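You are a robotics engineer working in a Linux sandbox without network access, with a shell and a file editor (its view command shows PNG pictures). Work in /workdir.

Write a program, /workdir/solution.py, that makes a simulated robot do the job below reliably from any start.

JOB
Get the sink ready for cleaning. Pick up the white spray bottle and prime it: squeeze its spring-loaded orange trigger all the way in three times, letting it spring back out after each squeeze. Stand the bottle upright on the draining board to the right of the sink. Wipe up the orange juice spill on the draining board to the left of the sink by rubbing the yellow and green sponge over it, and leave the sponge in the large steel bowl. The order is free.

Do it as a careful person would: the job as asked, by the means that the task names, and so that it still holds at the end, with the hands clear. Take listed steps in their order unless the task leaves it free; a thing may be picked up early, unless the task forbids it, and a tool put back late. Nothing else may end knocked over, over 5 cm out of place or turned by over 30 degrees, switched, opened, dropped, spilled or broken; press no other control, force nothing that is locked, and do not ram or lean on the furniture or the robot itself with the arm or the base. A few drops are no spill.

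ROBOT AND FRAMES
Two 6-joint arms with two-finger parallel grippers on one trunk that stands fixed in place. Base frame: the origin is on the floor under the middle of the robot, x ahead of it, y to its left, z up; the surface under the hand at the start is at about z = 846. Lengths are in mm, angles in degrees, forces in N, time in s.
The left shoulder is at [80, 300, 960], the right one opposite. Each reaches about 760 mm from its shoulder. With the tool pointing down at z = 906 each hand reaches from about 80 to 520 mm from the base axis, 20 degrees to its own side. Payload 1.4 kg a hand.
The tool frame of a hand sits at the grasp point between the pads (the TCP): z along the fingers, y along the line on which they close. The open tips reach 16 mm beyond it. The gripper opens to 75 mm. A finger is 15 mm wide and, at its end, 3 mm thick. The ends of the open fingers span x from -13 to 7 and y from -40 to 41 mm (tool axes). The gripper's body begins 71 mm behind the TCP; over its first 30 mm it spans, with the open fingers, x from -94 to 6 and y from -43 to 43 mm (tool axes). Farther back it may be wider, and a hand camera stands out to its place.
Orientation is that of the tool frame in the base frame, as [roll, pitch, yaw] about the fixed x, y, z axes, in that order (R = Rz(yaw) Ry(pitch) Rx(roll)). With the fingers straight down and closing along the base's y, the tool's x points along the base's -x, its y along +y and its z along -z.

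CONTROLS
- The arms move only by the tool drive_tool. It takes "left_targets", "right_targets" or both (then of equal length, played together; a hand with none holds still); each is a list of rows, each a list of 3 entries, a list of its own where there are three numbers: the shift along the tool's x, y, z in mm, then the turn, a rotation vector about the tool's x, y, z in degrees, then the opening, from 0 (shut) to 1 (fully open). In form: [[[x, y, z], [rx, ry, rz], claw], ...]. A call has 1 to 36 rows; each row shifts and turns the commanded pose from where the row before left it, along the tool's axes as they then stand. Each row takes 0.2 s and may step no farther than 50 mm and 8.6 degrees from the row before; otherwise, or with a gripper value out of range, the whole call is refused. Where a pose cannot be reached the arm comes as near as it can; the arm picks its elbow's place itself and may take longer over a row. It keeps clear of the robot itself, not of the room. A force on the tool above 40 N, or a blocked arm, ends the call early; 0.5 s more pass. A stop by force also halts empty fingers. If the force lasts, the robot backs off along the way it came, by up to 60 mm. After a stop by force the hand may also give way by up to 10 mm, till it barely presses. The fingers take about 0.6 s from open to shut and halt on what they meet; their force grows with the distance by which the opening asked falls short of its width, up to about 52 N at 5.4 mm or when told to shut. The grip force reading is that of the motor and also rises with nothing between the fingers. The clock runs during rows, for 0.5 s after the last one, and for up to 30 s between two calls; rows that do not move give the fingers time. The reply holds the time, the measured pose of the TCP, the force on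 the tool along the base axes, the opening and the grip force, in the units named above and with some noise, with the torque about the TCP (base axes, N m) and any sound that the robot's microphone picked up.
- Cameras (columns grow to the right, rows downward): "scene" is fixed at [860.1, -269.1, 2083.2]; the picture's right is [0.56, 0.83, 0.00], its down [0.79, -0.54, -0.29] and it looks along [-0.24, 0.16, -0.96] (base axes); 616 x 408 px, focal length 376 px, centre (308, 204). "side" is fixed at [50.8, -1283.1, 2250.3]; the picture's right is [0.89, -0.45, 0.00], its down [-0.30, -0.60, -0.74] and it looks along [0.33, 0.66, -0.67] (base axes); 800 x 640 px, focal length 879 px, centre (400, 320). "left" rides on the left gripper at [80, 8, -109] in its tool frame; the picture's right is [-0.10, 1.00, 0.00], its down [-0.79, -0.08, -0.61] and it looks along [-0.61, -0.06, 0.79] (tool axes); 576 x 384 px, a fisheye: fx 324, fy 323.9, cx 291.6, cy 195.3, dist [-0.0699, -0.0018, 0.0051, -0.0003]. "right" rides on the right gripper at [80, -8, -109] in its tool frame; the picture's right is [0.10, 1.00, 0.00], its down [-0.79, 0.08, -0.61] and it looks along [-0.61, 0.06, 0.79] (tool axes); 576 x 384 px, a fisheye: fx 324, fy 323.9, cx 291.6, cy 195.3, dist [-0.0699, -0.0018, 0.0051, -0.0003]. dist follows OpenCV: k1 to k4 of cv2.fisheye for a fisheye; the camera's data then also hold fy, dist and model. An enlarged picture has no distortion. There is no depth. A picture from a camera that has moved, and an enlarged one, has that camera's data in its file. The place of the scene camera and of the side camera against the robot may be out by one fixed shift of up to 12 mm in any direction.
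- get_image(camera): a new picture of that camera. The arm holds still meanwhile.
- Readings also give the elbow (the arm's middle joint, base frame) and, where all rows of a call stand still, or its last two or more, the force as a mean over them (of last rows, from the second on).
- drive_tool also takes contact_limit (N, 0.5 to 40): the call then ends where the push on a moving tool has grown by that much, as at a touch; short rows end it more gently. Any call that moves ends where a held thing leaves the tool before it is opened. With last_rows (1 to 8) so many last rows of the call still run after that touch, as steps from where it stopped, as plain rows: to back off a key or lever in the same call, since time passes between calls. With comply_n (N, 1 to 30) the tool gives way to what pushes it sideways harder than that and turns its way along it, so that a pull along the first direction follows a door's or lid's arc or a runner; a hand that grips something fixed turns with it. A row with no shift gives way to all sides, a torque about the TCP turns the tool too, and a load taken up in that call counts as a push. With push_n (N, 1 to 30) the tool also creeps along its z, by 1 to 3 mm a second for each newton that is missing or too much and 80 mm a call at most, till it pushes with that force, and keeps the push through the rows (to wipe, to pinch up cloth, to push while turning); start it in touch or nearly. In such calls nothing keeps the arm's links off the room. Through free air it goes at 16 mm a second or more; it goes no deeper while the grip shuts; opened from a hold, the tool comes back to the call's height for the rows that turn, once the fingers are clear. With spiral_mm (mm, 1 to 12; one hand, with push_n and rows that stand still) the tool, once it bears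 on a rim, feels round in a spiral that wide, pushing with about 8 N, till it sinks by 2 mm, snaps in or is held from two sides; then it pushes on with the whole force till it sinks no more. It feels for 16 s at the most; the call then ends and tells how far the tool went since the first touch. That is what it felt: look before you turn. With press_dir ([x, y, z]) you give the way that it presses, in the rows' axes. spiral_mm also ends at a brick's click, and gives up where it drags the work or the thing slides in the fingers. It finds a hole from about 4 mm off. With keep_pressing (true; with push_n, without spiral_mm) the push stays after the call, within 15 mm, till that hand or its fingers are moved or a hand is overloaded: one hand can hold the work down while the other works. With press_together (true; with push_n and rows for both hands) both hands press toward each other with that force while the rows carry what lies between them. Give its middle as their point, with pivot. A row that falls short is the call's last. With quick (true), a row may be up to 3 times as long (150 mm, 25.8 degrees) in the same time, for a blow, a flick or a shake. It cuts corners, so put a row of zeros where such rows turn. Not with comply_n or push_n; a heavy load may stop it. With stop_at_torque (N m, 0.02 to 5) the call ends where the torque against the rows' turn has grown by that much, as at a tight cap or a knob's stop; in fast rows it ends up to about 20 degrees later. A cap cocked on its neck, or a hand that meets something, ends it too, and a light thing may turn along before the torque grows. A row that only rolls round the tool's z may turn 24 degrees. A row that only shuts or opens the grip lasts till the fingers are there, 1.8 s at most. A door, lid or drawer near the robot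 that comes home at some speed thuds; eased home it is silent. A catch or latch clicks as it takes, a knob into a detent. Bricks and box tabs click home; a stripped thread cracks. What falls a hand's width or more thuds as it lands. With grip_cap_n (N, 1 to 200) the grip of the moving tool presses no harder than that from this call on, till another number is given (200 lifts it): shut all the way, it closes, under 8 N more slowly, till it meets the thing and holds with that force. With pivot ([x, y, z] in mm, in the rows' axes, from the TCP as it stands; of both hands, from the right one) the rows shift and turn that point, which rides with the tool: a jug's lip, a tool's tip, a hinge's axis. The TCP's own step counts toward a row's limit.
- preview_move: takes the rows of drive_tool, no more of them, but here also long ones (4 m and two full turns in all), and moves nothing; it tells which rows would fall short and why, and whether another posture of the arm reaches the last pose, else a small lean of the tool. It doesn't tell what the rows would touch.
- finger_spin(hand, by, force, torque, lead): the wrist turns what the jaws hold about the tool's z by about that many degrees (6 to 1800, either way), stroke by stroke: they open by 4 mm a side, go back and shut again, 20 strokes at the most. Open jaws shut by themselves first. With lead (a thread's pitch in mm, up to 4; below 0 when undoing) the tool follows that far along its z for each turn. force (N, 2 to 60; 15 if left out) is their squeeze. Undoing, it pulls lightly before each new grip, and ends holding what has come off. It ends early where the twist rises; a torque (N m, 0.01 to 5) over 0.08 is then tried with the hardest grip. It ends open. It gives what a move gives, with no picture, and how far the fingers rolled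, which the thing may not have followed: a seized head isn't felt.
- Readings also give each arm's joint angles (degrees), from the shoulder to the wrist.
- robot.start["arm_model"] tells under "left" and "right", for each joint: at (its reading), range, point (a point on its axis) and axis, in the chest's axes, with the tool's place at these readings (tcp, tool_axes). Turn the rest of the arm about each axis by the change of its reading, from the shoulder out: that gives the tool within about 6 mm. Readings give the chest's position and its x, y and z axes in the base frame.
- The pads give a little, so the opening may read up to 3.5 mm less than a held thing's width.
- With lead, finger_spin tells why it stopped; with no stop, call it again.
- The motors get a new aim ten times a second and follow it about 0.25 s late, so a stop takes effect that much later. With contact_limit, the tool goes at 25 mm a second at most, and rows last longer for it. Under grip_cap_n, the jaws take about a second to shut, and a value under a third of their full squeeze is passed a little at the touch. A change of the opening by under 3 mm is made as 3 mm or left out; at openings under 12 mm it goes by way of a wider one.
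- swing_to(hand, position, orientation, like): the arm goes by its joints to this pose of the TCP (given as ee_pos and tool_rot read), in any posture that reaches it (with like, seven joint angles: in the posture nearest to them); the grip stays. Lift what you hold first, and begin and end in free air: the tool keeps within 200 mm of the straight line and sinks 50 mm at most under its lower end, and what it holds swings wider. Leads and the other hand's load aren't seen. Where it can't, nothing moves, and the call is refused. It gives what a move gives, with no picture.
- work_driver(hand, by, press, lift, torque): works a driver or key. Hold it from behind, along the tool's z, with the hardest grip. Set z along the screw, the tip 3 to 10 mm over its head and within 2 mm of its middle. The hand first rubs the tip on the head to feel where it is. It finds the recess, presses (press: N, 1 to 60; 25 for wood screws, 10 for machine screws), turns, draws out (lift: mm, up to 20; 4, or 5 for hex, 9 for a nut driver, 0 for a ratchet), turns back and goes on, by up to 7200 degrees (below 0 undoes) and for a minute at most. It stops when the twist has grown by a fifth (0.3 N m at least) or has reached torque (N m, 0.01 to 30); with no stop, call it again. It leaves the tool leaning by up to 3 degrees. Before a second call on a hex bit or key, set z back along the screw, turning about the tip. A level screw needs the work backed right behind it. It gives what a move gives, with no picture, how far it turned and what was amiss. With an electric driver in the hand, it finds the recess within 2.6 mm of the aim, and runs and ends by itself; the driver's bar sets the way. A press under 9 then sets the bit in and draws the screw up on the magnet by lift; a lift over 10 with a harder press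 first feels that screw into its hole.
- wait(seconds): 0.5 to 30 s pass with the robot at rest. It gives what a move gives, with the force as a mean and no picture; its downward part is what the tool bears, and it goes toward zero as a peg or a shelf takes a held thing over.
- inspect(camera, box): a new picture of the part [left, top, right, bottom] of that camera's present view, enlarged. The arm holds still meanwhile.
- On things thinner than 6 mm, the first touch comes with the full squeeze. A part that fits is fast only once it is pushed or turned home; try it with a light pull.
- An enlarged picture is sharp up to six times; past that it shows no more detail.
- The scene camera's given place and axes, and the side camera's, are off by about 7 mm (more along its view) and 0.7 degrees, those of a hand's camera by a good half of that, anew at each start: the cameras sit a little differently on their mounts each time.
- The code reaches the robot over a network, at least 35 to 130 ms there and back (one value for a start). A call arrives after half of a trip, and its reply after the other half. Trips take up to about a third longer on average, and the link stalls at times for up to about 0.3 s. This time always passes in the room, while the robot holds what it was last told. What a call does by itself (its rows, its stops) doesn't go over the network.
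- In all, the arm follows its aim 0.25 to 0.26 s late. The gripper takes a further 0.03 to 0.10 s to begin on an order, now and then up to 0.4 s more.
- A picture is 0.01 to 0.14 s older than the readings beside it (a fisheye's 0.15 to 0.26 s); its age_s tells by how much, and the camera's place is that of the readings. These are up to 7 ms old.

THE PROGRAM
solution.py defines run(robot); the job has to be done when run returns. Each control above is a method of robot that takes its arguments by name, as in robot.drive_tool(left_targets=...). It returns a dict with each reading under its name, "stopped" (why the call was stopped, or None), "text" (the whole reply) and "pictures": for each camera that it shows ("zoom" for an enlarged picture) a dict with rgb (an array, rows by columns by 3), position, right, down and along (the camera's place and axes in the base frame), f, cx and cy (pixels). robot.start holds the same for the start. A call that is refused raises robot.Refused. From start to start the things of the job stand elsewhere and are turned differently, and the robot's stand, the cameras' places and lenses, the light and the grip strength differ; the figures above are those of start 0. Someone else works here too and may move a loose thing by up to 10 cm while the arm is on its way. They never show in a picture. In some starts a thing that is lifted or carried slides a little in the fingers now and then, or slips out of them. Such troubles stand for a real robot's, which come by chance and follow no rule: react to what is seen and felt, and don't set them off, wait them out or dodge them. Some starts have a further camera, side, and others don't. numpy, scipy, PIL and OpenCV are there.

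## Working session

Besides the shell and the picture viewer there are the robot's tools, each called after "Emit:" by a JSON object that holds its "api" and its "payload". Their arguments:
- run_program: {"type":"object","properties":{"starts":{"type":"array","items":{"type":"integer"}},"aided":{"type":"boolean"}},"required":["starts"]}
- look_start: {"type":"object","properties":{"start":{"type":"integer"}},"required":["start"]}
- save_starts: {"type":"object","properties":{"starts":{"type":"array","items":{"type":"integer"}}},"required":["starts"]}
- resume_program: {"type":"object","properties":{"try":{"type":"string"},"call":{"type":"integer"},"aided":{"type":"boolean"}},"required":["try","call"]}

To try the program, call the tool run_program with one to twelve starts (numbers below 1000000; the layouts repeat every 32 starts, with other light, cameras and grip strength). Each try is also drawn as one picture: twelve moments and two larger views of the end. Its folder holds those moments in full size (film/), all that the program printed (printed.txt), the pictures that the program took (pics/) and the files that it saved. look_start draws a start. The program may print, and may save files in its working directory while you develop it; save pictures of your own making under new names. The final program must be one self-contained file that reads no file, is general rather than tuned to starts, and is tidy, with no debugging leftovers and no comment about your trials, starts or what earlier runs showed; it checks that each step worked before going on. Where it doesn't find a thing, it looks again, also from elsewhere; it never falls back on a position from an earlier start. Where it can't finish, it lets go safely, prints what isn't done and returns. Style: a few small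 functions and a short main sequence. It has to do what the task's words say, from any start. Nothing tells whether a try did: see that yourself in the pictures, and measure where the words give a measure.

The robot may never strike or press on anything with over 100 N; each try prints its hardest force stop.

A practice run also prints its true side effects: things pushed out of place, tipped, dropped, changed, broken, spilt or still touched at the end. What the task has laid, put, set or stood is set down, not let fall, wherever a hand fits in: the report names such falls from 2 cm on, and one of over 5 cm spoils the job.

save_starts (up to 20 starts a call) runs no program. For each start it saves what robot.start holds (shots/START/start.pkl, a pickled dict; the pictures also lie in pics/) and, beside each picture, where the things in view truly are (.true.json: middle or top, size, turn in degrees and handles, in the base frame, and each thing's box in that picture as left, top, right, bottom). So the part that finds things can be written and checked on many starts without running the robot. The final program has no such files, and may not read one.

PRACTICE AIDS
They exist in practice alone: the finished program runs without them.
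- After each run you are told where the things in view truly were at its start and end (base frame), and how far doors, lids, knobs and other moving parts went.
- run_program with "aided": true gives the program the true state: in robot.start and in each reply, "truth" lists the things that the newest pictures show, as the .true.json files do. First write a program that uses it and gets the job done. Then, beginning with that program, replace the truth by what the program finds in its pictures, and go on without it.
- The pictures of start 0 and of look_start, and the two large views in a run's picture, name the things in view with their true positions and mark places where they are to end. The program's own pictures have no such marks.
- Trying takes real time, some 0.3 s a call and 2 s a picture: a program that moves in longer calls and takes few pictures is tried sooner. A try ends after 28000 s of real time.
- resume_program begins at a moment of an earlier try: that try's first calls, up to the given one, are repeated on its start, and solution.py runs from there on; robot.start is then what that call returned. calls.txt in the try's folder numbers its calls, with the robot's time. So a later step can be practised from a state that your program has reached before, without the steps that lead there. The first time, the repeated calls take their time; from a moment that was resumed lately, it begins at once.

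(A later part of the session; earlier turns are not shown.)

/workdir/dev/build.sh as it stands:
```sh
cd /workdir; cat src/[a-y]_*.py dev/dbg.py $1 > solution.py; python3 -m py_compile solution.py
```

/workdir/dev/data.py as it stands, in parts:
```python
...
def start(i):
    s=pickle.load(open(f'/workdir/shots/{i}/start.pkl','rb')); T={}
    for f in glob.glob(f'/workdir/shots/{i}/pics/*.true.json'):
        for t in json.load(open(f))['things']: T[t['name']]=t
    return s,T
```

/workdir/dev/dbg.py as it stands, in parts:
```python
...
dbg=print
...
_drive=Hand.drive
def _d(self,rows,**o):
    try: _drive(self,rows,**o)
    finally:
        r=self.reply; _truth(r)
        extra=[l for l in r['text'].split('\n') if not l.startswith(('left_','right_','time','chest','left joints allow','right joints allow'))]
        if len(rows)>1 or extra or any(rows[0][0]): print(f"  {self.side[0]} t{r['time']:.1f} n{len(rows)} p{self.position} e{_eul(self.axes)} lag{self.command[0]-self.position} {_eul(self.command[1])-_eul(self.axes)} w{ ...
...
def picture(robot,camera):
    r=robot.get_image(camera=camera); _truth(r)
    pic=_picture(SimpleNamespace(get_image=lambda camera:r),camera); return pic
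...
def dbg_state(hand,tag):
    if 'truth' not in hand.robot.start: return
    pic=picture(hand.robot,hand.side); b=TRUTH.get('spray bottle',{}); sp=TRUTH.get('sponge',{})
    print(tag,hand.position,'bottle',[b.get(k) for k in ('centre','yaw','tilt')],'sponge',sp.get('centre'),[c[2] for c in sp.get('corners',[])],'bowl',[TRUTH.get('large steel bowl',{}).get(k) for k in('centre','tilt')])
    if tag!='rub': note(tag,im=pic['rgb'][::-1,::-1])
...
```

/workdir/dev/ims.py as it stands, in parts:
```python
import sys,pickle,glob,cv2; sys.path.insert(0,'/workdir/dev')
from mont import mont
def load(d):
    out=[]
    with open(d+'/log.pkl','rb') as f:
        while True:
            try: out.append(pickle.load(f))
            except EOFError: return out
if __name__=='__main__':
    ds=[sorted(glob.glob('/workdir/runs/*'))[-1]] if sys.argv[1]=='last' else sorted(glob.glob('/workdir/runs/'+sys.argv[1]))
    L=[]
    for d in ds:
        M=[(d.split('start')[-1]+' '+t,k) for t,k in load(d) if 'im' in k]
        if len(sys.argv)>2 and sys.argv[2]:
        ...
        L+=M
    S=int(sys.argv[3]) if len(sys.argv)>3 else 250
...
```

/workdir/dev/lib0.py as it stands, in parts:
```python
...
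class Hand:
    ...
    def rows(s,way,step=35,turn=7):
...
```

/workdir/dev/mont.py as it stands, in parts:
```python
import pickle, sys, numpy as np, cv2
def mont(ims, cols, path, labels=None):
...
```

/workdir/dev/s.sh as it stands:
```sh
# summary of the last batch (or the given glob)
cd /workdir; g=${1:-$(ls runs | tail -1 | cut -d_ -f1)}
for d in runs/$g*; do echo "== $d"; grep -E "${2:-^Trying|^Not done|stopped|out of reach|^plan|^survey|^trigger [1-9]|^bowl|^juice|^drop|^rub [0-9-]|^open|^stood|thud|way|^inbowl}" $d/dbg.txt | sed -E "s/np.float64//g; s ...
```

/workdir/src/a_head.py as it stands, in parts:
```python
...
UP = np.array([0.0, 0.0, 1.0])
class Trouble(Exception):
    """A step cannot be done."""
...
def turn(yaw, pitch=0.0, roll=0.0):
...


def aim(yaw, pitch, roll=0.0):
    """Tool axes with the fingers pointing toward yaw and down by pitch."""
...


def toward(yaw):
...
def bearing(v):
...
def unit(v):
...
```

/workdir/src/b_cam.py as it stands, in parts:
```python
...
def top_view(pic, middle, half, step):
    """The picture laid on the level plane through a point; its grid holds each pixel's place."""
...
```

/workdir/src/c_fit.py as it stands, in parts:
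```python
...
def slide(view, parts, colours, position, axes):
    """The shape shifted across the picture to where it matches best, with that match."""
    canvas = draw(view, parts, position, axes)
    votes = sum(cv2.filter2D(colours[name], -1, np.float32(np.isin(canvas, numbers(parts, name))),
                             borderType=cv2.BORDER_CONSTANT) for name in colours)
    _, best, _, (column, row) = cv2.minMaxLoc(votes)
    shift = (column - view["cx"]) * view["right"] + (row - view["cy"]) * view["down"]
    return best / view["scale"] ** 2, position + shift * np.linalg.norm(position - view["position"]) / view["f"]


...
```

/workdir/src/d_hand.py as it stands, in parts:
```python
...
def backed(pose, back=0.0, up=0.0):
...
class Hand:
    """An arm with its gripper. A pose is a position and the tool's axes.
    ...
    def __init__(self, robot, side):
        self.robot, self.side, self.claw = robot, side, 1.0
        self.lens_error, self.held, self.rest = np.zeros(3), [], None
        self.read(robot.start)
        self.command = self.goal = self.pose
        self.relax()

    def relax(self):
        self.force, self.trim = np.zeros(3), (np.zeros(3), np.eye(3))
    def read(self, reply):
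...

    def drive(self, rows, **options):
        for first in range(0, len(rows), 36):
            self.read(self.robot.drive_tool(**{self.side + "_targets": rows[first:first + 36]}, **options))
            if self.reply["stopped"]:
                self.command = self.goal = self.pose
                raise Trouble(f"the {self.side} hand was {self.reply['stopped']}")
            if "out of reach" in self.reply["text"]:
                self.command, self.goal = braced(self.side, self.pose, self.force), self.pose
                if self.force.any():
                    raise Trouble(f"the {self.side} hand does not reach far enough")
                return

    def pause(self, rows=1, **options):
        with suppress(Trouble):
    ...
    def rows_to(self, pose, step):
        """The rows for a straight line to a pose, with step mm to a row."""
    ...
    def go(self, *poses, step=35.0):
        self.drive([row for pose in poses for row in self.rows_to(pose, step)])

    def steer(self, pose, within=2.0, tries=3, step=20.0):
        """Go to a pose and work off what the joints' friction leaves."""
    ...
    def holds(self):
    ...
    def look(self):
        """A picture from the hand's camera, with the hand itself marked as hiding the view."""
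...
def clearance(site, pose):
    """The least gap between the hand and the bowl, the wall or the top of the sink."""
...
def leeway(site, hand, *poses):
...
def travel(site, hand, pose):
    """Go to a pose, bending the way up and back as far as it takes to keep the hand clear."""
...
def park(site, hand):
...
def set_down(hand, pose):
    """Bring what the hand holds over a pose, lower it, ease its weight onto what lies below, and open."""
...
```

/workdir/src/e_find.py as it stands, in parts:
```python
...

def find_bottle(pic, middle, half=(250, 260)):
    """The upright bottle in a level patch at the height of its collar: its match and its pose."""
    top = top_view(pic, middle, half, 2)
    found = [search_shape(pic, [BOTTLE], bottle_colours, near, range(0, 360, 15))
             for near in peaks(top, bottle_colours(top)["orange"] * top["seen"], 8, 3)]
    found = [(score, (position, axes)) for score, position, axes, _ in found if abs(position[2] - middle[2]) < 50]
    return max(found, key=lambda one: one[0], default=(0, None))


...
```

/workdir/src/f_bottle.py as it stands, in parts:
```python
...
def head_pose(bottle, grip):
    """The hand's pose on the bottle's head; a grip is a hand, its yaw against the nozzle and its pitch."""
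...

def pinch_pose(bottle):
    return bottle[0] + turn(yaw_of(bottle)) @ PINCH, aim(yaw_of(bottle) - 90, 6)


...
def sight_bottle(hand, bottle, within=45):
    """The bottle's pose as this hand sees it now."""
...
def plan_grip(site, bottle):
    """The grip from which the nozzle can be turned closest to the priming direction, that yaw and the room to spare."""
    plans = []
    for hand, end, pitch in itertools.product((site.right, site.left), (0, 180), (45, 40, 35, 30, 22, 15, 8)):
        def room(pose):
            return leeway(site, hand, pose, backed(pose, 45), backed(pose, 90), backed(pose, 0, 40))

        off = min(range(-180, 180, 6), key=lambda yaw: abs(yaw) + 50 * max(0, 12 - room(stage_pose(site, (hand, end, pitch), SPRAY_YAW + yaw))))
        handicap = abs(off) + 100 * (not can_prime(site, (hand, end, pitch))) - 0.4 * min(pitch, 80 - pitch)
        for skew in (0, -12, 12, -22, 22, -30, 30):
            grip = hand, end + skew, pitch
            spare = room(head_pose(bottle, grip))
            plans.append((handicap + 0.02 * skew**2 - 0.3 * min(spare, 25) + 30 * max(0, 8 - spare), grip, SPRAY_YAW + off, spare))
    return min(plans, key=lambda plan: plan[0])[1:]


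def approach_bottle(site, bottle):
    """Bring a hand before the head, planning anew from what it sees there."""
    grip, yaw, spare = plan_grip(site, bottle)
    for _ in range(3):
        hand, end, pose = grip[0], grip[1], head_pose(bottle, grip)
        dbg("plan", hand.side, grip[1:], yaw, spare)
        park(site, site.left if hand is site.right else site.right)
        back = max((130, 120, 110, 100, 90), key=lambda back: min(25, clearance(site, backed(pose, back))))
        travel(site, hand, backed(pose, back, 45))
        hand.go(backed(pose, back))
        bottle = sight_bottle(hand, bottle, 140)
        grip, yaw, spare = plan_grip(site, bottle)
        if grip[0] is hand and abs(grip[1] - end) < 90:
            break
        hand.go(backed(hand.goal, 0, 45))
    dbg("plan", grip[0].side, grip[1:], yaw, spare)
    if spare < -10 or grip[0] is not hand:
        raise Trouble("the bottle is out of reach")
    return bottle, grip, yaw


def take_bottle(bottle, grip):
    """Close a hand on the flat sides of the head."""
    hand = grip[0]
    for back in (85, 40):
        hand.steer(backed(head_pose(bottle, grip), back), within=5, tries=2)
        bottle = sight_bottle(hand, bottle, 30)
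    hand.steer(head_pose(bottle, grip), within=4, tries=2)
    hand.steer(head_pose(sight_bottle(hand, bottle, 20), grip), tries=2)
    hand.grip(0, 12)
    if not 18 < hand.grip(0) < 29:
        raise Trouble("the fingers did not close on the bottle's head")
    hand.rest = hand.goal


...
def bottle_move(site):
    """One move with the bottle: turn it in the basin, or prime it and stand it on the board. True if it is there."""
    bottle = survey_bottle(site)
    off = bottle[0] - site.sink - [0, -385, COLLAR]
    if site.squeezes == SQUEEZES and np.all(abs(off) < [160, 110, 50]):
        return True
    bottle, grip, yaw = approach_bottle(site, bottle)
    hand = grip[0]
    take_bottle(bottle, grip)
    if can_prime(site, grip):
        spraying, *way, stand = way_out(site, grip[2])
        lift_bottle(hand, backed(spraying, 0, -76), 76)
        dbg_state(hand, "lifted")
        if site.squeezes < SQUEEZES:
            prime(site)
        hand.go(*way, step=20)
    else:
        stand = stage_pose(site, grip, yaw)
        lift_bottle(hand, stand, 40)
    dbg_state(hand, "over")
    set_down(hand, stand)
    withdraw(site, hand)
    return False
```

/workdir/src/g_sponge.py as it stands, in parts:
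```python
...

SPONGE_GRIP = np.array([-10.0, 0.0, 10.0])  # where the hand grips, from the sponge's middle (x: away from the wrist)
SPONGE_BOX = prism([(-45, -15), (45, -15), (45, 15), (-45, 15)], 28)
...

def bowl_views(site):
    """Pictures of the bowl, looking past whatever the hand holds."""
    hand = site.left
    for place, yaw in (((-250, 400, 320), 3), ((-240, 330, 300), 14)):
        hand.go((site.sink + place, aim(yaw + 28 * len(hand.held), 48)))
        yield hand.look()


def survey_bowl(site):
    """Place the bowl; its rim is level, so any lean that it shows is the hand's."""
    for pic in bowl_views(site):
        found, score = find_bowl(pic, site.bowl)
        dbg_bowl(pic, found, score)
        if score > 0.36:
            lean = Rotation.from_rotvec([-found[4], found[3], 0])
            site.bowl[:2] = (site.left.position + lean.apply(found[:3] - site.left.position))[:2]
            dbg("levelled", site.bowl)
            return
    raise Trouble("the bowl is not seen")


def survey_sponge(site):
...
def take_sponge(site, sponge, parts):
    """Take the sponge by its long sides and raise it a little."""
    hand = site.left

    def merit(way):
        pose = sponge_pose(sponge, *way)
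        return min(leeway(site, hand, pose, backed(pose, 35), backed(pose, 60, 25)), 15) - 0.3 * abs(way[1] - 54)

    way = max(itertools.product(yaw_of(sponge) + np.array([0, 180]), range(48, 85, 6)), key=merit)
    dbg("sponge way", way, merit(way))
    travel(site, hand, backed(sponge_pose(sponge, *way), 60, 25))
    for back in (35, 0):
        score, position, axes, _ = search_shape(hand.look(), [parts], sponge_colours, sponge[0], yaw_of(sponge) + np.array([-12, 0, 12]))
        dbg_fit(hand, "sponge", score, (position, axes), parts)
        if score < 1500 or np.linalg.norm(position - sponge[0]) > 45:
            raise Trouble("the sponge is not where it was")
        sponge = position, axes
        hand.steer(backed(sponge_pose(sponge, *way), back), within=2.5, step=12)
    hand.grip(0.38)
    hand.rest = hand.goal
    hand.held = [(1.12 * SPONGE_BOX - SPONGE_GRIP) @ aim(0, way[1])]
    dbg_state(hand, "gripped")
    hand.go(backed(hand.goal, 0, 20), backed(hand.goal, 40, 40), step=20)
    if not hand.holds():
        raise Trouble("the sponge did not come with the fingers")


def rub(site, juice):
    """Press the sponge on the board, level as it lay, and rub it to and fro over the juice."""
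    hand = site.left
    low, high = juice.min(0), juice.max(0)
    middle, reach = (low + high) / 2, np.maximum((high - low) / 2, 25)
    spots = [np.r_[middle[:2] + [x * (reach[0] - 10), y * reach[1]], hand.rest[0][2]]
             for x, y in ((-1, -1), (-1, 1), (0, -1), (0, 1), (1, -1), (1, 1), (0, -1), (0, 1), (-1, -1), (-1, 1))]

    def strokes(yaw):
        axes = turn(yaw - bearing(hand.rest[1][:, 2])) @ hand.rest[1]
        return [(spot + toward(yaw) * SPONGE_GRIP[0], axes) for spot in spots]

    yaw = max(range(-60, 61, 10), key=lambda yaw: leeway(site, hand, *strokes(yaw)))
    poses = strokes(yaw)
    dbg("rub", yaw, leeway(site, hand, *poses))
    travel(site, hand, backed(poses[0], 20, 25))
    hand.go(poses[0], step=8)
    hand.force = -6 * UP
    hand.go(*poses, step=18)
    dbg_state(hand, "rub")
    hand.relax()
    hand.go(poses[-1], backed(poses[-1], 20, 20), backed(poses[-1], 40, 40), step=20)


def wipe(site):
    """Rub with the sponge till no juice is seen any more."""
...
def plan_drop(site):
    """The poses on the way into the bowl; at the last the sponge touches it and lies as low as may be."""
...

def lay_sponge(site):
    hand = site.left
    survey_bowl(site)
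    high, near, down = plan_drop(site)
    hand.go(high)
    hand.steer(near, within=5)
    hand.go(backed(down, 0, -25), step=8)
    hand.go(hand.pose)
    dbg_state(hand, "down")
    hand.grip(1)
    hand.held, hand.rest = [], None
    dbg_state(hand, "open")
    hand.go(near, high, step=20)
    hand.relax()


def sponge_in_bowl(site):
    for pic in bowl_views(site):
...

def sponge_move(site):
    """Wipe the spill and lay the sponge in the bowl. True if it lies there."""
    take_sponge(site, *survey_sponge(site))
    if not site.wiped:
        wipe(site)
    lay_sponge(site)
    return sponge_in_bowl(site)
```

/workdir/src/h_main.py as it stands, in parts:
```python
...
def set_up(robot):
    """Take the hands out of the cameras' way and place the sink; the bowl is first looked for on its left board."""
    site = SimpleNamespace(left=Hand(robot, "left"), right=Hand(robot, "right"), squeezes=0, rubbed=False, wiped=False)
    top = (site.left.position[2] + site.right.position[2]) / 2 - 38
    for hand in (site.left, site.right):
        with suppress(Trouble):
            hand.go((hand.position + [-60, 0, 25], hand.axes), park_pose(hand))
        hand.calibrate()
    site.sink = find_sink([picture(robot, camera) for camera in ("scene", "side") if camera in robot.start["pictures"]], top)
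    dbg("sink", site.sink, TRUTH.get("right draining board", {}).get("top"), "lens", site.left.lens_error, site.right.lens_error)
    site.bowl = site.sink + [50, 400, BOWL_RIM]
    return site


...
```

```bash
cd /workdir; sh dev/s.sh 018 '^Trying|^Not done' 110 | uniq -c; grep -A14 -m1 "^sponge way" runs/018_start0/dbg.txt | sed -E "s/np.float64//g; s/ +/ /g" | cut -c1-230; grep -A14 -m1 "^sponge way" runs/018_start5/dbg.txt | sed -E "s/np.float64//g; s/ +/ /g" | cut -c1-230 | tail -9
```

```text
      1 == runs/018_start0
      1 Trying again: the left hand was stopped in row 3 (left hand): the held thing left the tool
      4 Trying again: the bowl is not seen.
      1 Not done: leaving the sponge in the bowl.
      1 == runs/018_start1
      2 Trying again: the bottle is not where it was.
      5 Trying again: the bowl is not seen.
      1 Not done: leaving the sponge in the bowl.
      1 == runs/018_start4
      1 Trying again: the left hand was stopped in row 7 (left hand): the held thing left the tool
      1 Trying again: the left hand was stopped in row 10 (left hand): the held thing left the tool
      7 Trying again: the bottle is not where it was.
      2 Trying again: the bowl is not seen.
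      1 Trying again: the left hand was stopped in row 5 (left hand): the held thing left the tool
      2 Trying again: the bowl is not seen.
      1 Not done: priming the bottle.
      1 Not done: standing the bottle on the right draining board.
      1 Not done: leaving the sponge in the bowl.
      1 == runs/018_start5
      5 Trying again: the bowl is not seen.
      1 Not done: leaving the sponge in the bowl.
      1 == runs/018_start7
      5 Trying again: the bowl is not seen.
      1 Not done: leaving the sponge in the bowl.
      1 == runs/018_start8
      1 Trying again: the bowl is not seen.
      1 Trying again: the left hand was stopped in row 5 (left hand): the held thing left the tool
      3 Trying again: the bowl is not seen.
      1 Not done: leaving the sponge in the bowl.
sponge way ((16.996980705061013), 54) 15.0
 l t195.3 n4 p[395.6 433.9 953.7] e[16.2 54.1 0.1] lag[-2. 1.6 0.5] [ 0.8 -0.1 -0.1] w74.5 g0.0 f[5.6 2.4 2. ] 
sponge left score 4364 [437.3 448.4 870.9] yaw 17.7 in tool [11.7 2.4 92.7] truth [442.0, 448.0, 864.0] None None
 l t198.9 n4 p[408.2 439.8 912.5] e[17.2 53.6 -0. ] lag[-0. -0.7 -3.3] [0.5 0.4 0. ] w74.5 g0.0 f[2.1 1.6 2.4] 
 l t199.8 n1 p[409.2 440.5 908.8] e[17.7 53.8 0.1] lag[-1. -1.9 -2.3] [ 0.4 0.5 -0.1] w74.5 g0.1 f[-0.4 0.5 0.5] 
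sponge left score 3734 [441.2 447.3 867.5] yaw 17.0 in tool [-1.9 -3. 52.6] truth [442.0, 448.0, 864.0] None None
 l t203.4 n4 p[426.4 443.1 873.1] e[17.1 54.6 -0.4] lag[5.3 0.8 1.7] [ 0.3 -0.3 0.4] w74.5 g0.1 f[-4.2 -0.7 0.9] 
 l t204.2 n1 p[433.8 444.9 877. ] e[17.1 53.8 -0.1] lag[2.1 0. 1.3] [0.2 0. 0.5] w74.5 g0.1 f[-0.4 -0.1 0. ] 
 l t205.5 n2 p[436.5 446.3 880. ] e[17.3 53.1 0.1] lag[0. 0. 0.] [0. 0. 0.] w28.8 g8.9 f[1.8 0.7 1.2] {'grip_cap_n': 200} ['stopped in row 2 (left hand): the held thing left the tool; the commanded pose is now the measured one']
gripped [436.5 446.3 880. ] bottle [[560.0, -373.0, 981.0], 179.0, 0] sponge [445.0, 449.0, 864.0] [851.0, 851.0, 855.0, 854.0] bowl [[725.0, 421.0, 919.0], 0]
 l t207.2 n5 p[434.8 445.3 900.8] e[17.1 54. -0. ] lag[0. 0. 0.] [0. 0. 0.] w28.5 g8.6 f[-0.2 -0.3 0. ] ['stopped in row 3 (left hand): the held thing left the tool; the commanded pose is now the measured one']
Trying again: the left hand was stopped in row 3 (left hand): the held thing left the tool; the commanded pose is now the measured one.
 l t208.8 n1 p[439.1 446.7 907.2] e[17.3 53.5 0.3] lag[1.6 0.1 3.6] [ 0.2 -0.6 0.2] w28.5 g8.4 f[-2.4 -0.7 -2. ] 
 l t211.0 n8 p[438.3 446.8 883.7] e[17.2 52.6 0.3] lag[-1.8 -0.5 -3.7] [ 0. 0.5 -0.1] w28.5 g8.4 f[1.3 1.4 1.2] 
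landed [438.3 446.8 883.7] bottle [[560.0, -373.0, 981.0], 179.0, 0] sponge [447.0, 449.0, 866.0] [853.0, 853.0, 856.0, 856.0] bowl [[725.0, 421.0, 919.0], 0]
 l t279.9 n4 p[443.3 455.4 876.2] e[86.3 53.9 0.7] lag[ 0.2 0.7 -4. ] [-0. 0.1 0.4] w75.0 g0.1 f[-1.2 -1. 1.2] 
 l t281.5 n2 p[445.2 456.9 878.1] e[85.6 53.3 -0.3] lag[-1.7 -0.8 -5.9] [0.7 0.7 1.4] w29.8 g7.8 f[ 1. -0.9 3.5] {'grip_cap_n': 200} 
gripped [445.2 456.9 878.1] bottle [[583.0, -330.0, 981.0], 178.0, 0] sponge [446.0, 471.0, 864.0] [851.0, 851.0, 854.0, 852.0] bowl [[725.0, 471.0, 919.0], 0]
 l t283.3 n5 p[438.5 432.6 938. ] e[88.4 54.4 3.2] lag[3.3 0.1 6.5] [-2. -0.4 -2.1] w29.4 g7.7 f[-0.2 0.3 -3.6] 
 l t286.3 n12 p[420.6 345. 992.4] e[ 4.5 76.6 -0.8] lag[ 2. -1.5 -0.3] [0.6 0. 1.3] w29.4 g7.4 f[-7. -0.2 -3.2] 
juice 0 mm2
 l t289.1 n6 p[419.9 482.8 991.3] e[ 5.8 76.4 0.8] lag[2.7 0.7 0.8] [-0.6 0.2 -0.4] w29.4 g6.6 f[-5.2 -3.3 -3.3] 
juice 3680 mm2 [440. 312. 846.4] [510. 400. 846.4]
rub 20 4.550992948073667
```

```bash
cd /workdir; for d in runs/018*; do grep -E "^bowl" $d/dbg.txt | head -3| sed -E "s/ +/ /g"; done; python3 - <<'E'
import sys,glob,cv2; sys.path.insert(0,'dev')
from ims import load
from mont import mont
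R=[]
for d in sorted(glob.glob('runs/018*'))[:4]:
    M=[k for t,k in load(d) if t=='bowl'][:3]
    R+=[cv2.resize(k['im'],None,fx=.8,fy=.8) for k in M]
mont(R,3,'dev/m.png',['']*len(R))
E
```

```text
bowl [724.9 425.2 980. ] [-1.1 0.5] 0.53 [725.0, 421.0, 919.0]
bowl [728. 426.5 982.1] [-0.2 -0. ] 0.29 [725.0, 421.0, 919.0]
bowl [ 688.3 426.2 1007.8] [-2.3 2.2] 0.27 [725.0, 421.0, 919.0]
bowl [670.5 368.8 998.3] [0.1 2. ] 0.49 [675.0, 371.0, 919.0]
bowl [ 630.3 373.6 1011.1] [-0.7 -1.9] 0.26 [675.0, 371.0, 919.0]
bowl [685.8 358.6 987.2] [ 1.2 -0.5] 0.26 [675.0, 371.0, 919.0]
bowl [711. 479.4 985. ] [-0.4 -3. ] 0.57 [710.0, 477.0, 919.0]
bowl [ 694.6 486.5 1005.3] [-0.3 -1.9] 0.33 [711.0, 477.0, 919.0]
bowl [699.3 484.4 998.4] [ 0.4 -2.4] 0.32 [711.0, 477.0, 919.0]
bowl [723.3 464.2 978.3] [-1.1 -0.2] 0.53 [725.0, 471.0, 919.0]
bowl [729.7 462.3 971.7] [-0.8 -1.1] 0.31 [725.0, 471.0, 919.0]
bowl [735.6 466.7 966.2] [-0.6 -1.1] 0.31 [725.0, 471.0, 919.0]
bowl [669.9 474.2 973.5] [-2.3 4.1] 0.54 [675.0, 471.0, 919.0]
bowl [633.1 481.4 984.8] [-3.4 0.3] 0.29 [675.0, 471.0, 919.0]
bowl [684.8 475.8 969.3] [-1.3 2.8] 0.27 [675.0, 471.0, 919.0]
bowl [721.5 499.4 969.7] [-2.4 -0.7] 0.53 [725.0, 521.0, 919.0]
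bowl [710.3 501.1 970.1] [-3.8 -0.7] 0.33 [725.0, 521.0, 919.0]
bowl [728. 505.7 951.6] [-2.9 -0.9] 0.31 [725.0, 521.0, 919.0]
```

View /workdir/dev/m.png

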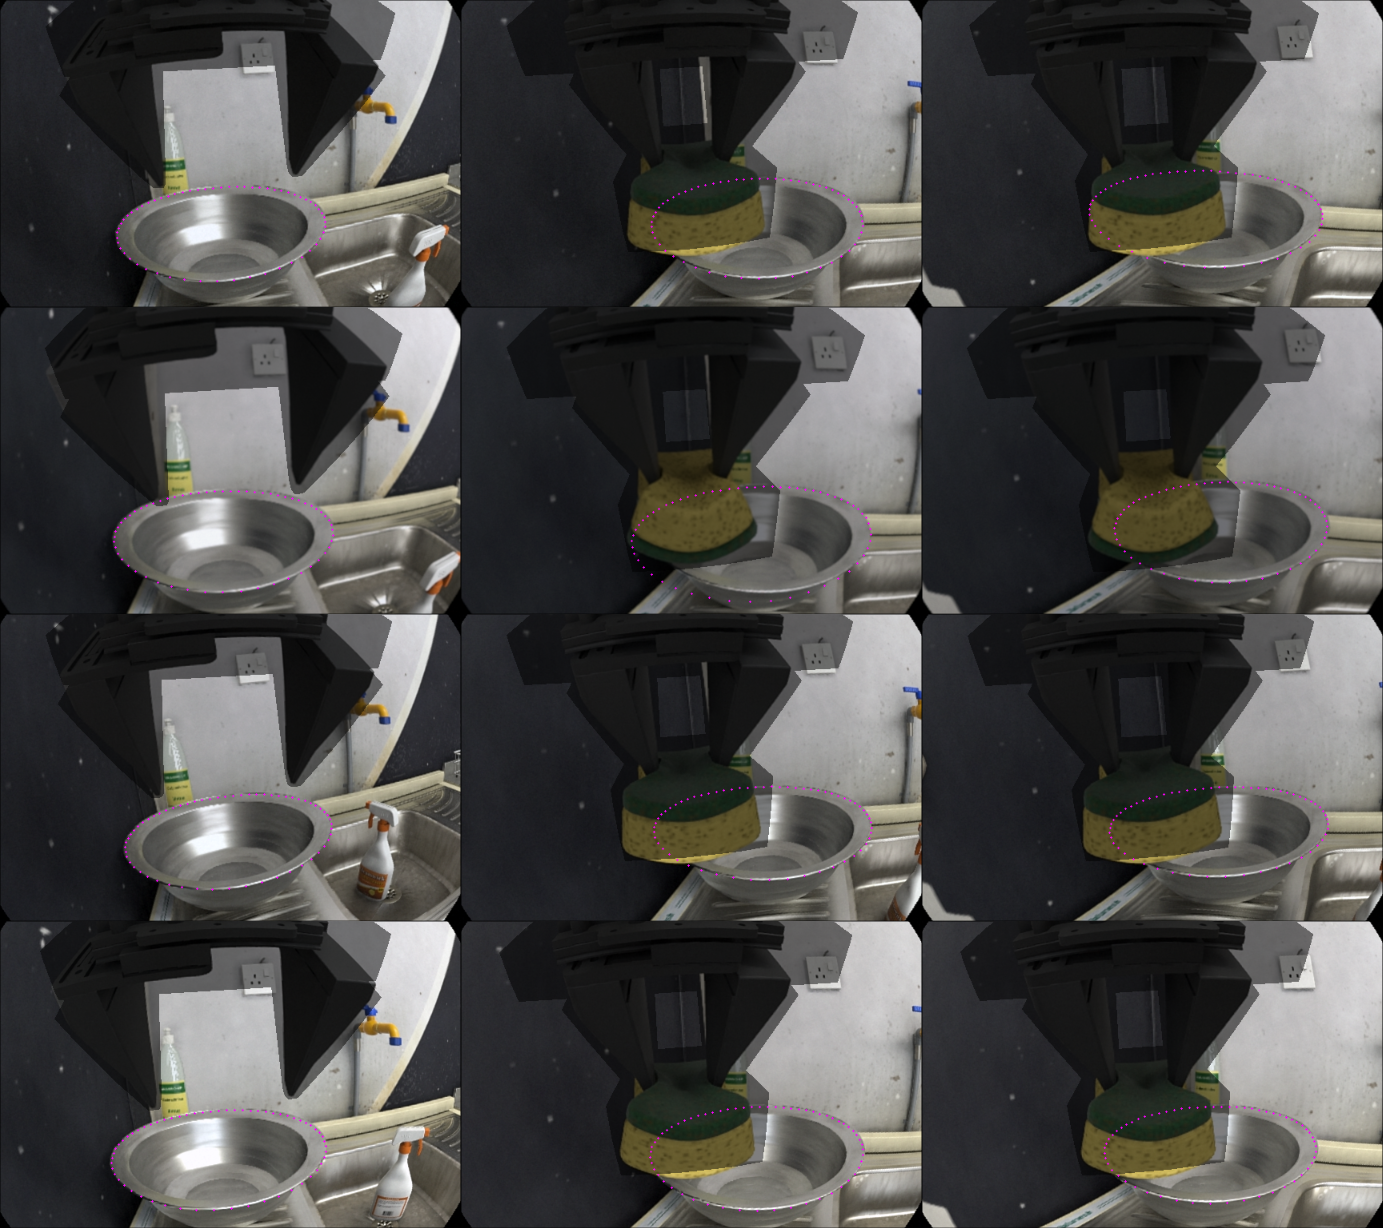

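```bash
cd /workdir; sh dev/s.sh 018_start4 '^plan|^sight|^survey|^Trying' 125 | head -30;  sh dev/s.sh 018_start1 '^plan|^sight|^survey|^Trying' 125 | head -24; sh dev/s.sh 018 '^juice [1-9]|^rub [-0-9]|sponge way' | cut -c1-70 | awk '/==/{n=0} n++<5'; python3 - <<'E'
import sys,glob,cv2; sys.path.insert(0,'dev')
from ims import load
from mont import mont
R=[];N=[]
for d,a,b in (('runs/018_start4',12,24),('runs/018_start1',5,17)):
    M=[(t,k) for t,k in load(d) if t in('sight','survey')]
    R+=[cv2.resize(k['im'],(240,240),interpolation=cv2.INTER_AREA) for t,k in M[a:b]]; N+=[f"{t} {k.get('score',0):.0f}" for t,k in M[a:b]]
mont(R,6,'dev/m.png',N)
E
```

```text
== runs/018_start4
survey right score 399 [722.2 138.7 939.1] yaw 21.5 truth [692, 110, 832] -159 0
plan left (-12, 22) 18 9.6
sight left score 396 [699.6 102.4 915.5] yaw 20.9 truth [692, 110, 832] -159 0
plan left (-12, 22) 18 25.2
sight left score 753 [701.7 106.2 913.9] yaw 21.5 truth [692, 110, 832] -159 0
sight left score 745 [700.5 109.7 915.8] yaw 21.6 truth [692, 110, 832] -159 0
sight left score 834 [699. 110.3 917.1] yaw 22.1 truth [692, 110, 832] -159 0
Trying again: the left hand was stopped in row 7 (left hand): the held thing left the tool
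survey right score 765 [697.3 137. 947.2] yaw 11.7 truth [687, 120, 832] -171 0
plan left (-12, 30) 24 8.3
sight left score 475 [691.5 112.3 914.6] yaw 9.2 truth [687, 120, 832] -171 0
plan left (-12, 30) 24 21.1
sight left score 666 [693.5 115.3 913. ] yaw 9.8 truth [687, 120, 832] -171 0
sight left score 686 [692.1 119.3 915. ] yaw 9.9 truth [687, 120, 832] -171 0
sight left score 821 [691.2 119.9 916.8] yaw 9.8 truth [687, 120, 832] -171 0
Trying again: the left hand was stopped in row 10 (left hand): the held thing left the tool
survey right score 867 [655.2 140.4 946.7] yaw 3.3 truth [648, 126, 832] -179 0
plan left (0, 35) 24 22.2
sight left score 67 [673.3 107.1 801.8] yaw 2.5 truth [648, 126, 832] -179 0
Trying again: the bottle is not where it was.
survey right score 884 [654.9 140.4 947.2] yaw 3.5 truth [648, 126, 832] -179 0
plan left (0, 35) 24 22.0
sight left score 50 [592.6 107.1 850.8] yaw 10.2 truth [648, 126, 832] -179 0
Trying again: the bottle is not where it was.
survey right score 882 [653.9 139.7 947.4] yaw 4 truth [648, 126, 832] -179 0
plan left (0, 35) 24 22.0
sight left score 60 [612.2 107.1 837.8] yaw 12 truth [648, 126, 832] -179 0
Trying again: the bottle is not where it was.
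survey right score 850 [653.5 139. 947.9] yaw 3.9 truth [648, 126, 832] -179 0
== runs/018_start1
survey right score 2170 [468.2 29.2 910.6] yaw -86.4 truth [457, 8, 832] 90 0
plan left (0, 22) 6 9.3
sight left score 497 [460.1 -8.9 911.8] yaw -92 truth [457, 8, 832] 90 0
plan left (0, 22) 6 9.1
sight left score 585 [462.2 1.5 916.6] yaw -92.4 truth [457, 8, 832] 90 0
sight left score 631 [462.2 -4.9 918.1] yaw -90.2 truth [457, 8, 832] 90 0
sight left score 650 [462.9 -4.3 920.4] yaw -86.8 truth [457, 8, 832] 90 0
survey right score 1295 [534.7 -88.5 913.8] yaw 9.3 truth [519, -106, 832] -174 0
plan right (0, 40) 36 58.6
sight right score 73 [ 515.1 -101.6 839.6] yaw 18.2 truth [519, -106, 832] -174 0
Trying again: the bottle is not where it was.
survey right score 757 [536.5 -87.9 913.3] yaw 9.1 truth [519, -106, 832] -174 0
plan right (0, 40) 36 58.5
sight right score 96 [ 527.1 -103.8 833.2] yaw 11.8 truth [519, -106, 832] -174 0
Trying again: the bottle is not where it was.
survey right score 731 [528.4 -93. 919.6] yaw 10.3 truth [519, -106, 832] -174 0
plan right (0, 40) 36 59.8
sight right score 264 [540.5 -95.6 920. ] yaw 8 truth [519, -106, 832] -174 0
plan right (0, 40) 36 58.2
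sight right score 243 [546.8 -96.8 914.1] yaw 6.2 truth [519, -106, 832] -174 0
sight right score 333 [538.6 -97.8 917.8] yaw 7.6 truth [519, -106, 832] -174 0
sight right score 486 [536.2 -97.4 918.4] yaw 8.4 truth [519, -106, 832] -174 0
sight left score 1149 [ 480.8 -164.2 996.1] yaw 33 truth [485, -161, 901] -145 1
== runs/018_start0
sponge way ((16.9), 54) 15.0
sponge way ((16.8), 54) 15.0
juice 3344 mm2 [442. 274. 847.2] [510. 350. 847.2]
rub 20 9.7
== runs/018_start1
sponge way ((88.7), 54) 12.1
juice 3676 mm2 [390. 218. 846.8] [462. 296. 846.8]
rub 20 -4.2
sponge way ((88.4), 54) 13.4
== runs/018_start4
sponge way ((98.2), 54) 12.1
juice 4032 mm2 [458. 316. 847.] [528. 396. 847.]
rub 30 -9.7
sponge way ((97.5), 54) 12.6
== runs/018_start5
sponge way ((86.4), 54) 15.0
juice 3680 mm2 [440. 312. 846.4] [510. 400. 846.4]
rub 20 4.5
sponge way ((85.5), 54) 15.0
== runs/018_start7
sponge way ((95.8), 54) 15.0
juice 2892 mm2 [376. 328. 847.1] [440. 400. 847.1]
rub 10 22.8
sponge way ((94.4), 54) 15.0
== runs/018_start8
sponge way ((97.0), 54) -2.3
juice 32 mm2 [432. 394. 849.5] [434. 400. 849.5]
juice 3724 mm2 [438. 350. 849.5] [506. 440. 849.5]
rub 10 11.5
```

View /workdir/dev/m.png

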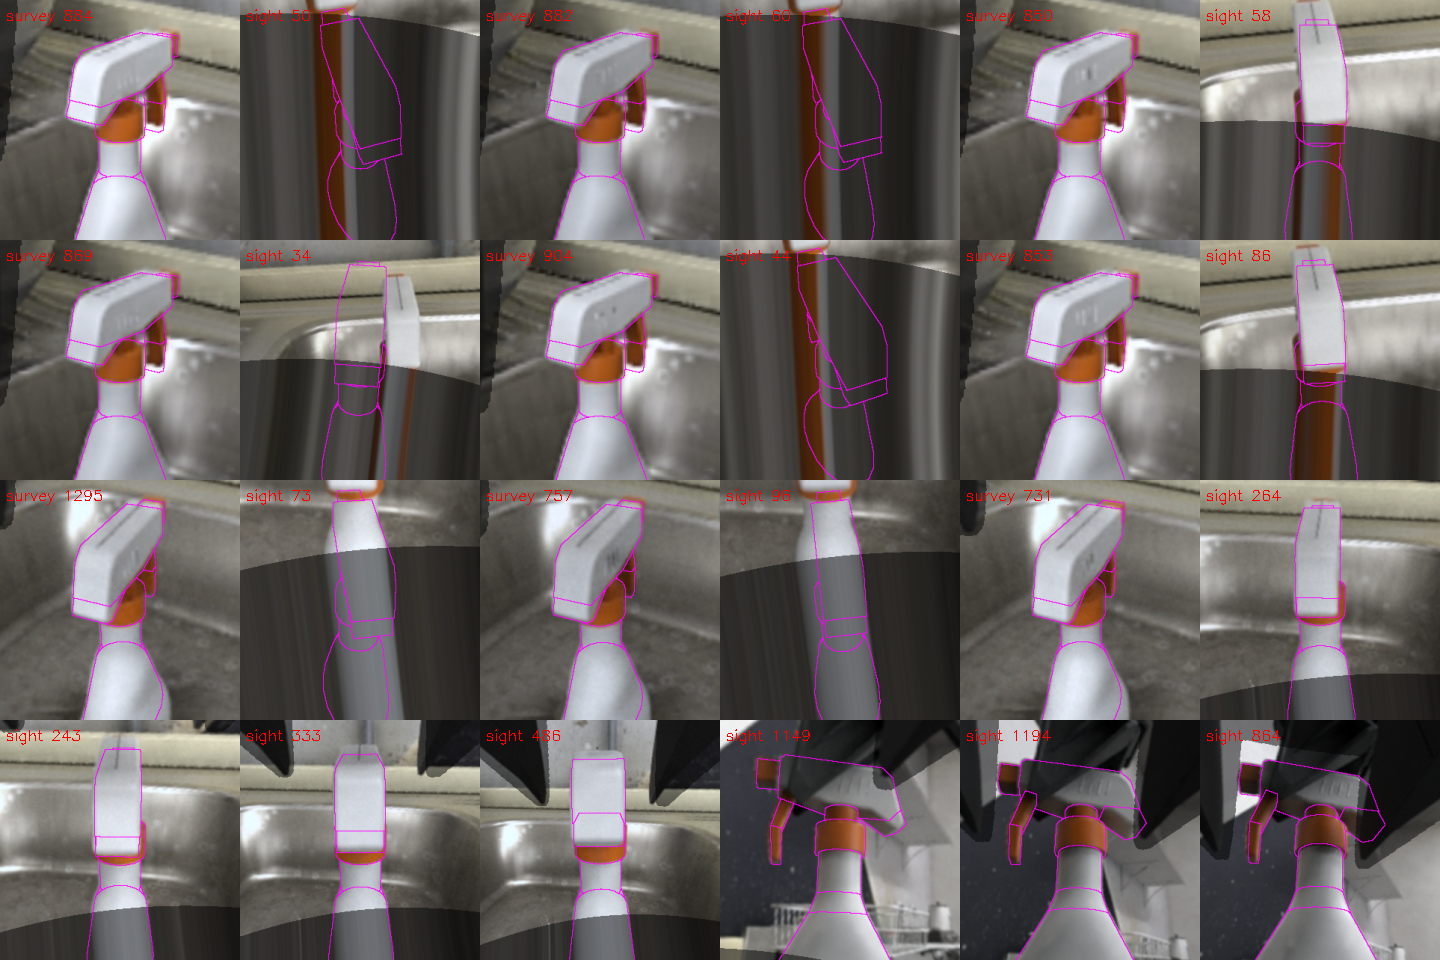

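```bash
cd /workdir; cat > dev/ed.py <<'E'
def sub(p,a,b):
    p='/workdir/src/'+p if '/' not in p else p
    s=open(p).read(); assert s.count(a)==1,(p,a,s.count(a)); open(p,'w').write(s.replace(a,b))
def func(p,name,new):
    """replace a top-level function"""
    import re
    p='/workdir/src/'+p; s=open(p).read()
    m=re.search(r'^def '+name+r'\(.*?(?=^\S|\Z)',s.replace('\ndef '+name+'(','\ndef '+name+'(',1),re.S|re.M) if False else None
    i=s.index('def '+name+'('); m=re.search(r'\n\n\n(?=\S)',s[i:]); j=i+m.start() if m else len(s.rstrip('\n'))
    if new.strip(): s=s[:i]+new.strip('\n')+s[j:]
    else: s=s[:i]+s[j+3:]
    open(p,'w').write(s)
E
python3 - <<'E'
import sys; sys.path.insert(0,'/workdir/dev')
from ed import *
sub('c_fit.py','cv2.filter2D(colours[name], -1,','cv2.filter2D(np.maximum(colours[name], -0.3), -1,')
sub('d_hand.py','''    def drive(self, rows, **options):
        for first''','''    def drive(self, rows, **options):
        """Play rows. False if they were cut short for the loss of a thing that the fingers still hold."""
        for first''')
sub('d_hand.py','''                self.command = self.goal = self.pose
                raise Trouble(f"the {self.side} hand was {self.reply['stopped']}")''','''                self.command = self.goal = self.pose
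                if "left the tool" in self.reply["stopped"] and self.holds():
                    return False
                raise Trouble(f"the {self.side} hand was {self.reply['stopped']}")''')
sub('d_hand.py','''does not reach far enough")
                return
''','''does not reach far enough")
                break
        return True
''')
sub('d_hand.py','''        self.drive([row for pose in poses for row in self.rows_to(pose, step)])
''','''        for _ in range(6):
            if self.drive([row for pose in poses for row in self.rows_to(pose, step)]):
                return
        raise Trouble(f"the {self.side} hand has no firm hold")
''')
sub('e_find.py','''    found = [(score, (position, axes)) for score, position, axes, _ in found if abs(position[2] - middle[2]) < 50]
''','''    found = [(score, (levelled(pic, position, middle[2]), axes)) for score, position, axes, _ in found if abs(position[2] - middle[2]) < 60]
''')
sub('e_find.py','def find_bottle(','''def levelled(pic, point, height):
    """A point swung about the camera to the height at which it is known to lie."""
    ray, drop = point - pic["position"], height - pic["position"][2]
    return pic["position"] + np.r_[unit(ray[:2]) * np.sqrt(max(ray @ ray - drop**2, 0)), drop]


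def find_bottle(''')
f='f_bottle.py'
sub(f,'''def pinch_pose(''','''def viewing(pose, back):
    """A pose short of a grip on the head, and low enough for the camera to see the collar under it."""
    return backed(pose, back, 0.5 * back * pose[1][2, 2])


def pinch_pose(''')
sub(f,'backed(pose, 45), backed(pose, 90), backed(pose, 0, 40))','viewing(pose, 45), viewing(pose, 90), backed(pose, 0, 40))')
sub(f,'- 0.4 * min(pitch, 80 - pitch)','- 0.4 * min(pitch, 80 - pitch)\n        handicap += 3 * site.tried.count((hand, pitch))')
func(f,'approach_bottle','''
def approach_bottle(site, bottle):
    """Bring a hand before the head, planning anew from what it sees there."""
    grip, yaw, spare = plan_grip(site, bottle)
    for _ in range(3):
        hand, end, pose = grip[0], grip[1], head_pose(bottle, grip)
        dbg("plan", hand.side, grip[1:], yaw, spare)
        park(site, site.left if hand is site.right else site.right)
        hover = max((viewing(pose, back) for back in (130, 120, 110, 100, 90)), key=lambda one: min(25, clearance(site, one)))
        travel(site, hand, backed(hover, 0, 45))
        hand.go(hover)
        bottle = sight_bottle(hand, bottle, 140)
        grip, yaw, spare = plan_grip(site, bottle)
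        if grip[0] is hand and abs(grip[1] - end) < 90:
            break
        hand.go(backed(hover, 0, 45))
    dbg("plan", grip[0].side, grip[1:], yaw, spare)
    site.tried.append((grip[0], grip[2]))
    if spare < -10 or grip[0] is not hand:
        raise Trouble("the bottle is out of reach")
    return bottle, grip, yaw
''')
sub(f,'hand.steer(backed(head_pose(bottle, grip), back), within=5, tries=2)','hand.steer(viewing(head_pose(bottle, grip), back), within=5, tries=2)')
sub(f,'''    set_down(hand, stand)
''','''    set_down(hand, stand)
    site.tried = []
''')
g='g_sponge.py'
sub(g,'[-10.0, 0.0, 10.0]','[-14.0, 0.0, 9.0]')
sub(g,'hand.grip(0.38)','hand.grip(0.45)')
func(g,'bowl_views','''
def bowl_views(site):
    for place, yaw in (((-260, 400, 320), 3), ((-240, 330, 300), 14)):
        travel(site, site.left, (site.sink + place, aim(yaw, 50)))
        yield site.left.look()


def bowl_patch(site):
    """What the fixed camera shows where the bowl was found."""
    top = top_view(picture(site.robot, "scene"), site.bowl, (200, 200), 4)
    return top["rgb"].mean(2)[np.linalg.norm(top["grid"] - site.bowl, axis=2) < 200]
''')
func(g,'rub','''
def rub(site, juice):
    """Press the sponge on the board, level as it lay, and rub it to and fro over the juice."""
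    hand = site.left
    low, high = juice.min(0), juice.max(0)
    middle, reach = (low + high) / 2, np.maximum((high - low) / 2 - [22, 10, 0], [5, 22, 0])
    spots = [np.r_[(middle + reach * [x, y, 0])[:2], hand.rest[0][2]] for x in (-1, 0, 1, 0, -1) for y in (-1, 1)]

    def strokes(yaw, back):
        axes = turn(yaw - bearing(hand.rest[1][:, 2])) @ hand.rest[1]
        return [(spot + toward(yaw) * (SPONGE_GRIP[0] - back), axes) for spot in spots]

    way = max(itertools.product(range(-60, 61, 10), (0, 10, 20)),
              key=lambda way: min(leeway(site, hand, *strokes(*way)), 18) - 0.5 * way[1] - 0.02 * abs(way[0]))
    poses = strokes(*way)
    dbg("rub", way, leeway(site, hand, *poses))
    travel(site, hand, backed(poses[0], 20, 25))
    hand.go(poses[0], step=8)
    hand.force = -5 * UP
    hand.go(*poses, step=15)
    dbg_state(hand, "rub")
    hand.relax()
    hand.go(poses[-1], backed(poses[-1], 20, 20), backed(poses[-1], 40, 40), step=20)
''')
sub(g,'''    survey_bowl(site)
    high, near, down = plan_drop(site)
    hand.go(high)
''','''    high, near, down = plan_drop(site)
    travel(site, hand, site.sink + [-250, 400, 240] and None)
''')
func(g,'lay_sponge','''
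def lay_sponge(site):
    """Carry the sponge over the rim, lower it till it rests in the bowl, and open."""
    hand = site.left
    high, near, down = plan_drop(site)
    hand.go((site.sink + [-250, 400, 240], aim(5, 60)), high)
    hand.rest = down
    hand.steer(near, within=5)
    hand.go(backed(down, 0, -25), step=8)
    hand.go(hand.pose)
    dbg_state(hand, "down")
    hand.grip(1)
    hand.held, hand.rest = [], None
    dbg_state(hand, "open")
    hand.go(near, high, step=20)
    hand.relax()
''')
func(g,'sponge_move','''
def sponge_move(site):
    """Wipe the spill and lay the sponge in the bowl. True if it lies there."""
    survey_bowl(site)
    sponge = survey_sponge(site)
    patch = bowl_patch(site)
    take_sponge(site, *sponge)
    if not site.wiped:
        wipe(site)
    dbg("patch", np.corrcoef(patch, bowl_patch(site))[0, 1])
    if np.corrcoef(patch, bowl_patch(site))[0, 1] < 0.7:
        raise Trouble("the bowl has been moved")
    lay_sponge(site)
    return sponge_in_bowl(site)
''')
sub('h_main.py','site = SimpleNamespace(left=Hand(robot, "left"), right=Hand(robot, "right"), squeezes=0, rubbed=False, wiped=False)','site = SimpleNamespace(robot=robot, left=Hand(robot, "left"), right=Hand(robot, "right"),\n                           tried=[], squeezes=0, rubbed=False, wiped=False)')
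sub('/workdir/dev/dbg.py','''    try: _drive(self,rows,**o)''','''    try: return _drive(self,rows,**o)''')
E
sh dev/build.sh; rm -f /tmp/patch.py; N=30 python3 dev/tf.py '018_start[14]' | awk '{print}' | cut -c1-120 | sed -E 's/ +/ /g' | grep -E "s[0-9]{1,2} |s[12][0-9]{2} |\([0-9]{2}\)"
```

```text
6 1 sight right s215 (73) err[24.7 11.3 0.6] ([ -3.9 4.4 -77.4]) yaw1 (12) d271 1.1s
8 1 sight right s175 (96) err[28.2 11.5 -1.8] ([ 8.1 2.2 -83.8]) yaw1 (6) d277 0.9s
10 1 sight right s264 (264) err[21.5 10.5 2.8] ([21.5 10.4 3. ]) yaw2 (2) d272 1.0s
11 1 sight right s261 (243) err[20.7 8.6 1.4] ([27.8 9.2 -2.9]) yaw1 (0) d222 1.0s
29 4 sight left s200 (67) err[ 6.9 -6.5 -4.4] ([ 25.3 -18.9 -115.2]) yaw0 (1) d277 1.1s
31 4 sight left s153 (50) err[11.9 -7.7 -7.7] ([-55.4 -18.9 -66.2]) yaw0 (9) d286 1.1s
33 4 sight left s142 (60) err[ 18.3 -7.2 -12.4] ([-35.8 -18.9 -79.2]) yaw1 (11) d296 1.1s
35 4 sight left s6 (58) err[-21.6 -11.1 -87.2] ([ 16.6 -6.5 -22.3]) yaw-7 (-0) d312 1.3s
37 4 sight left s25 (34) err[ 29.8 20.6 -32.8] ([-51.2 21.8 23.2]) yaw-3 (-0) d317 1.0s
39 4 sight left s48 (44) err[-63.1 -11.9 -61.5] ([-77. -19.9 -51.8]) yaw3 (13) d265 1.0s
41 4 sight left s36 (86) err[-27.6 -20.4 -84.3] ([ 13.6 -7.5 -16.8]) yaw5 (0) d306 1.0s
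```

```bash
cd /workdir; python3 - <<'E'
import sys; sys.path.insert(0,'/workdir/dev')
from ed import *
func('d_hand.py','withdraw','''
def withdraw(site, hand):
    """Draw the open hand back from a thing, more steeply where something is in the way, and park it."""
    hand.relax()
    hand.held, hand.rest = [], None
    hand.go(max((backed(hand.goal, 80, up) for up in (0, 50, 100)), key=lambda pose: min(clearance(site, pose), 5)), step=25)
    hand.go(backed(hand.goal, 0, 35))
    park(site, hand)
''')
E
sh dev/build.sh
```

```text
(no output)
```

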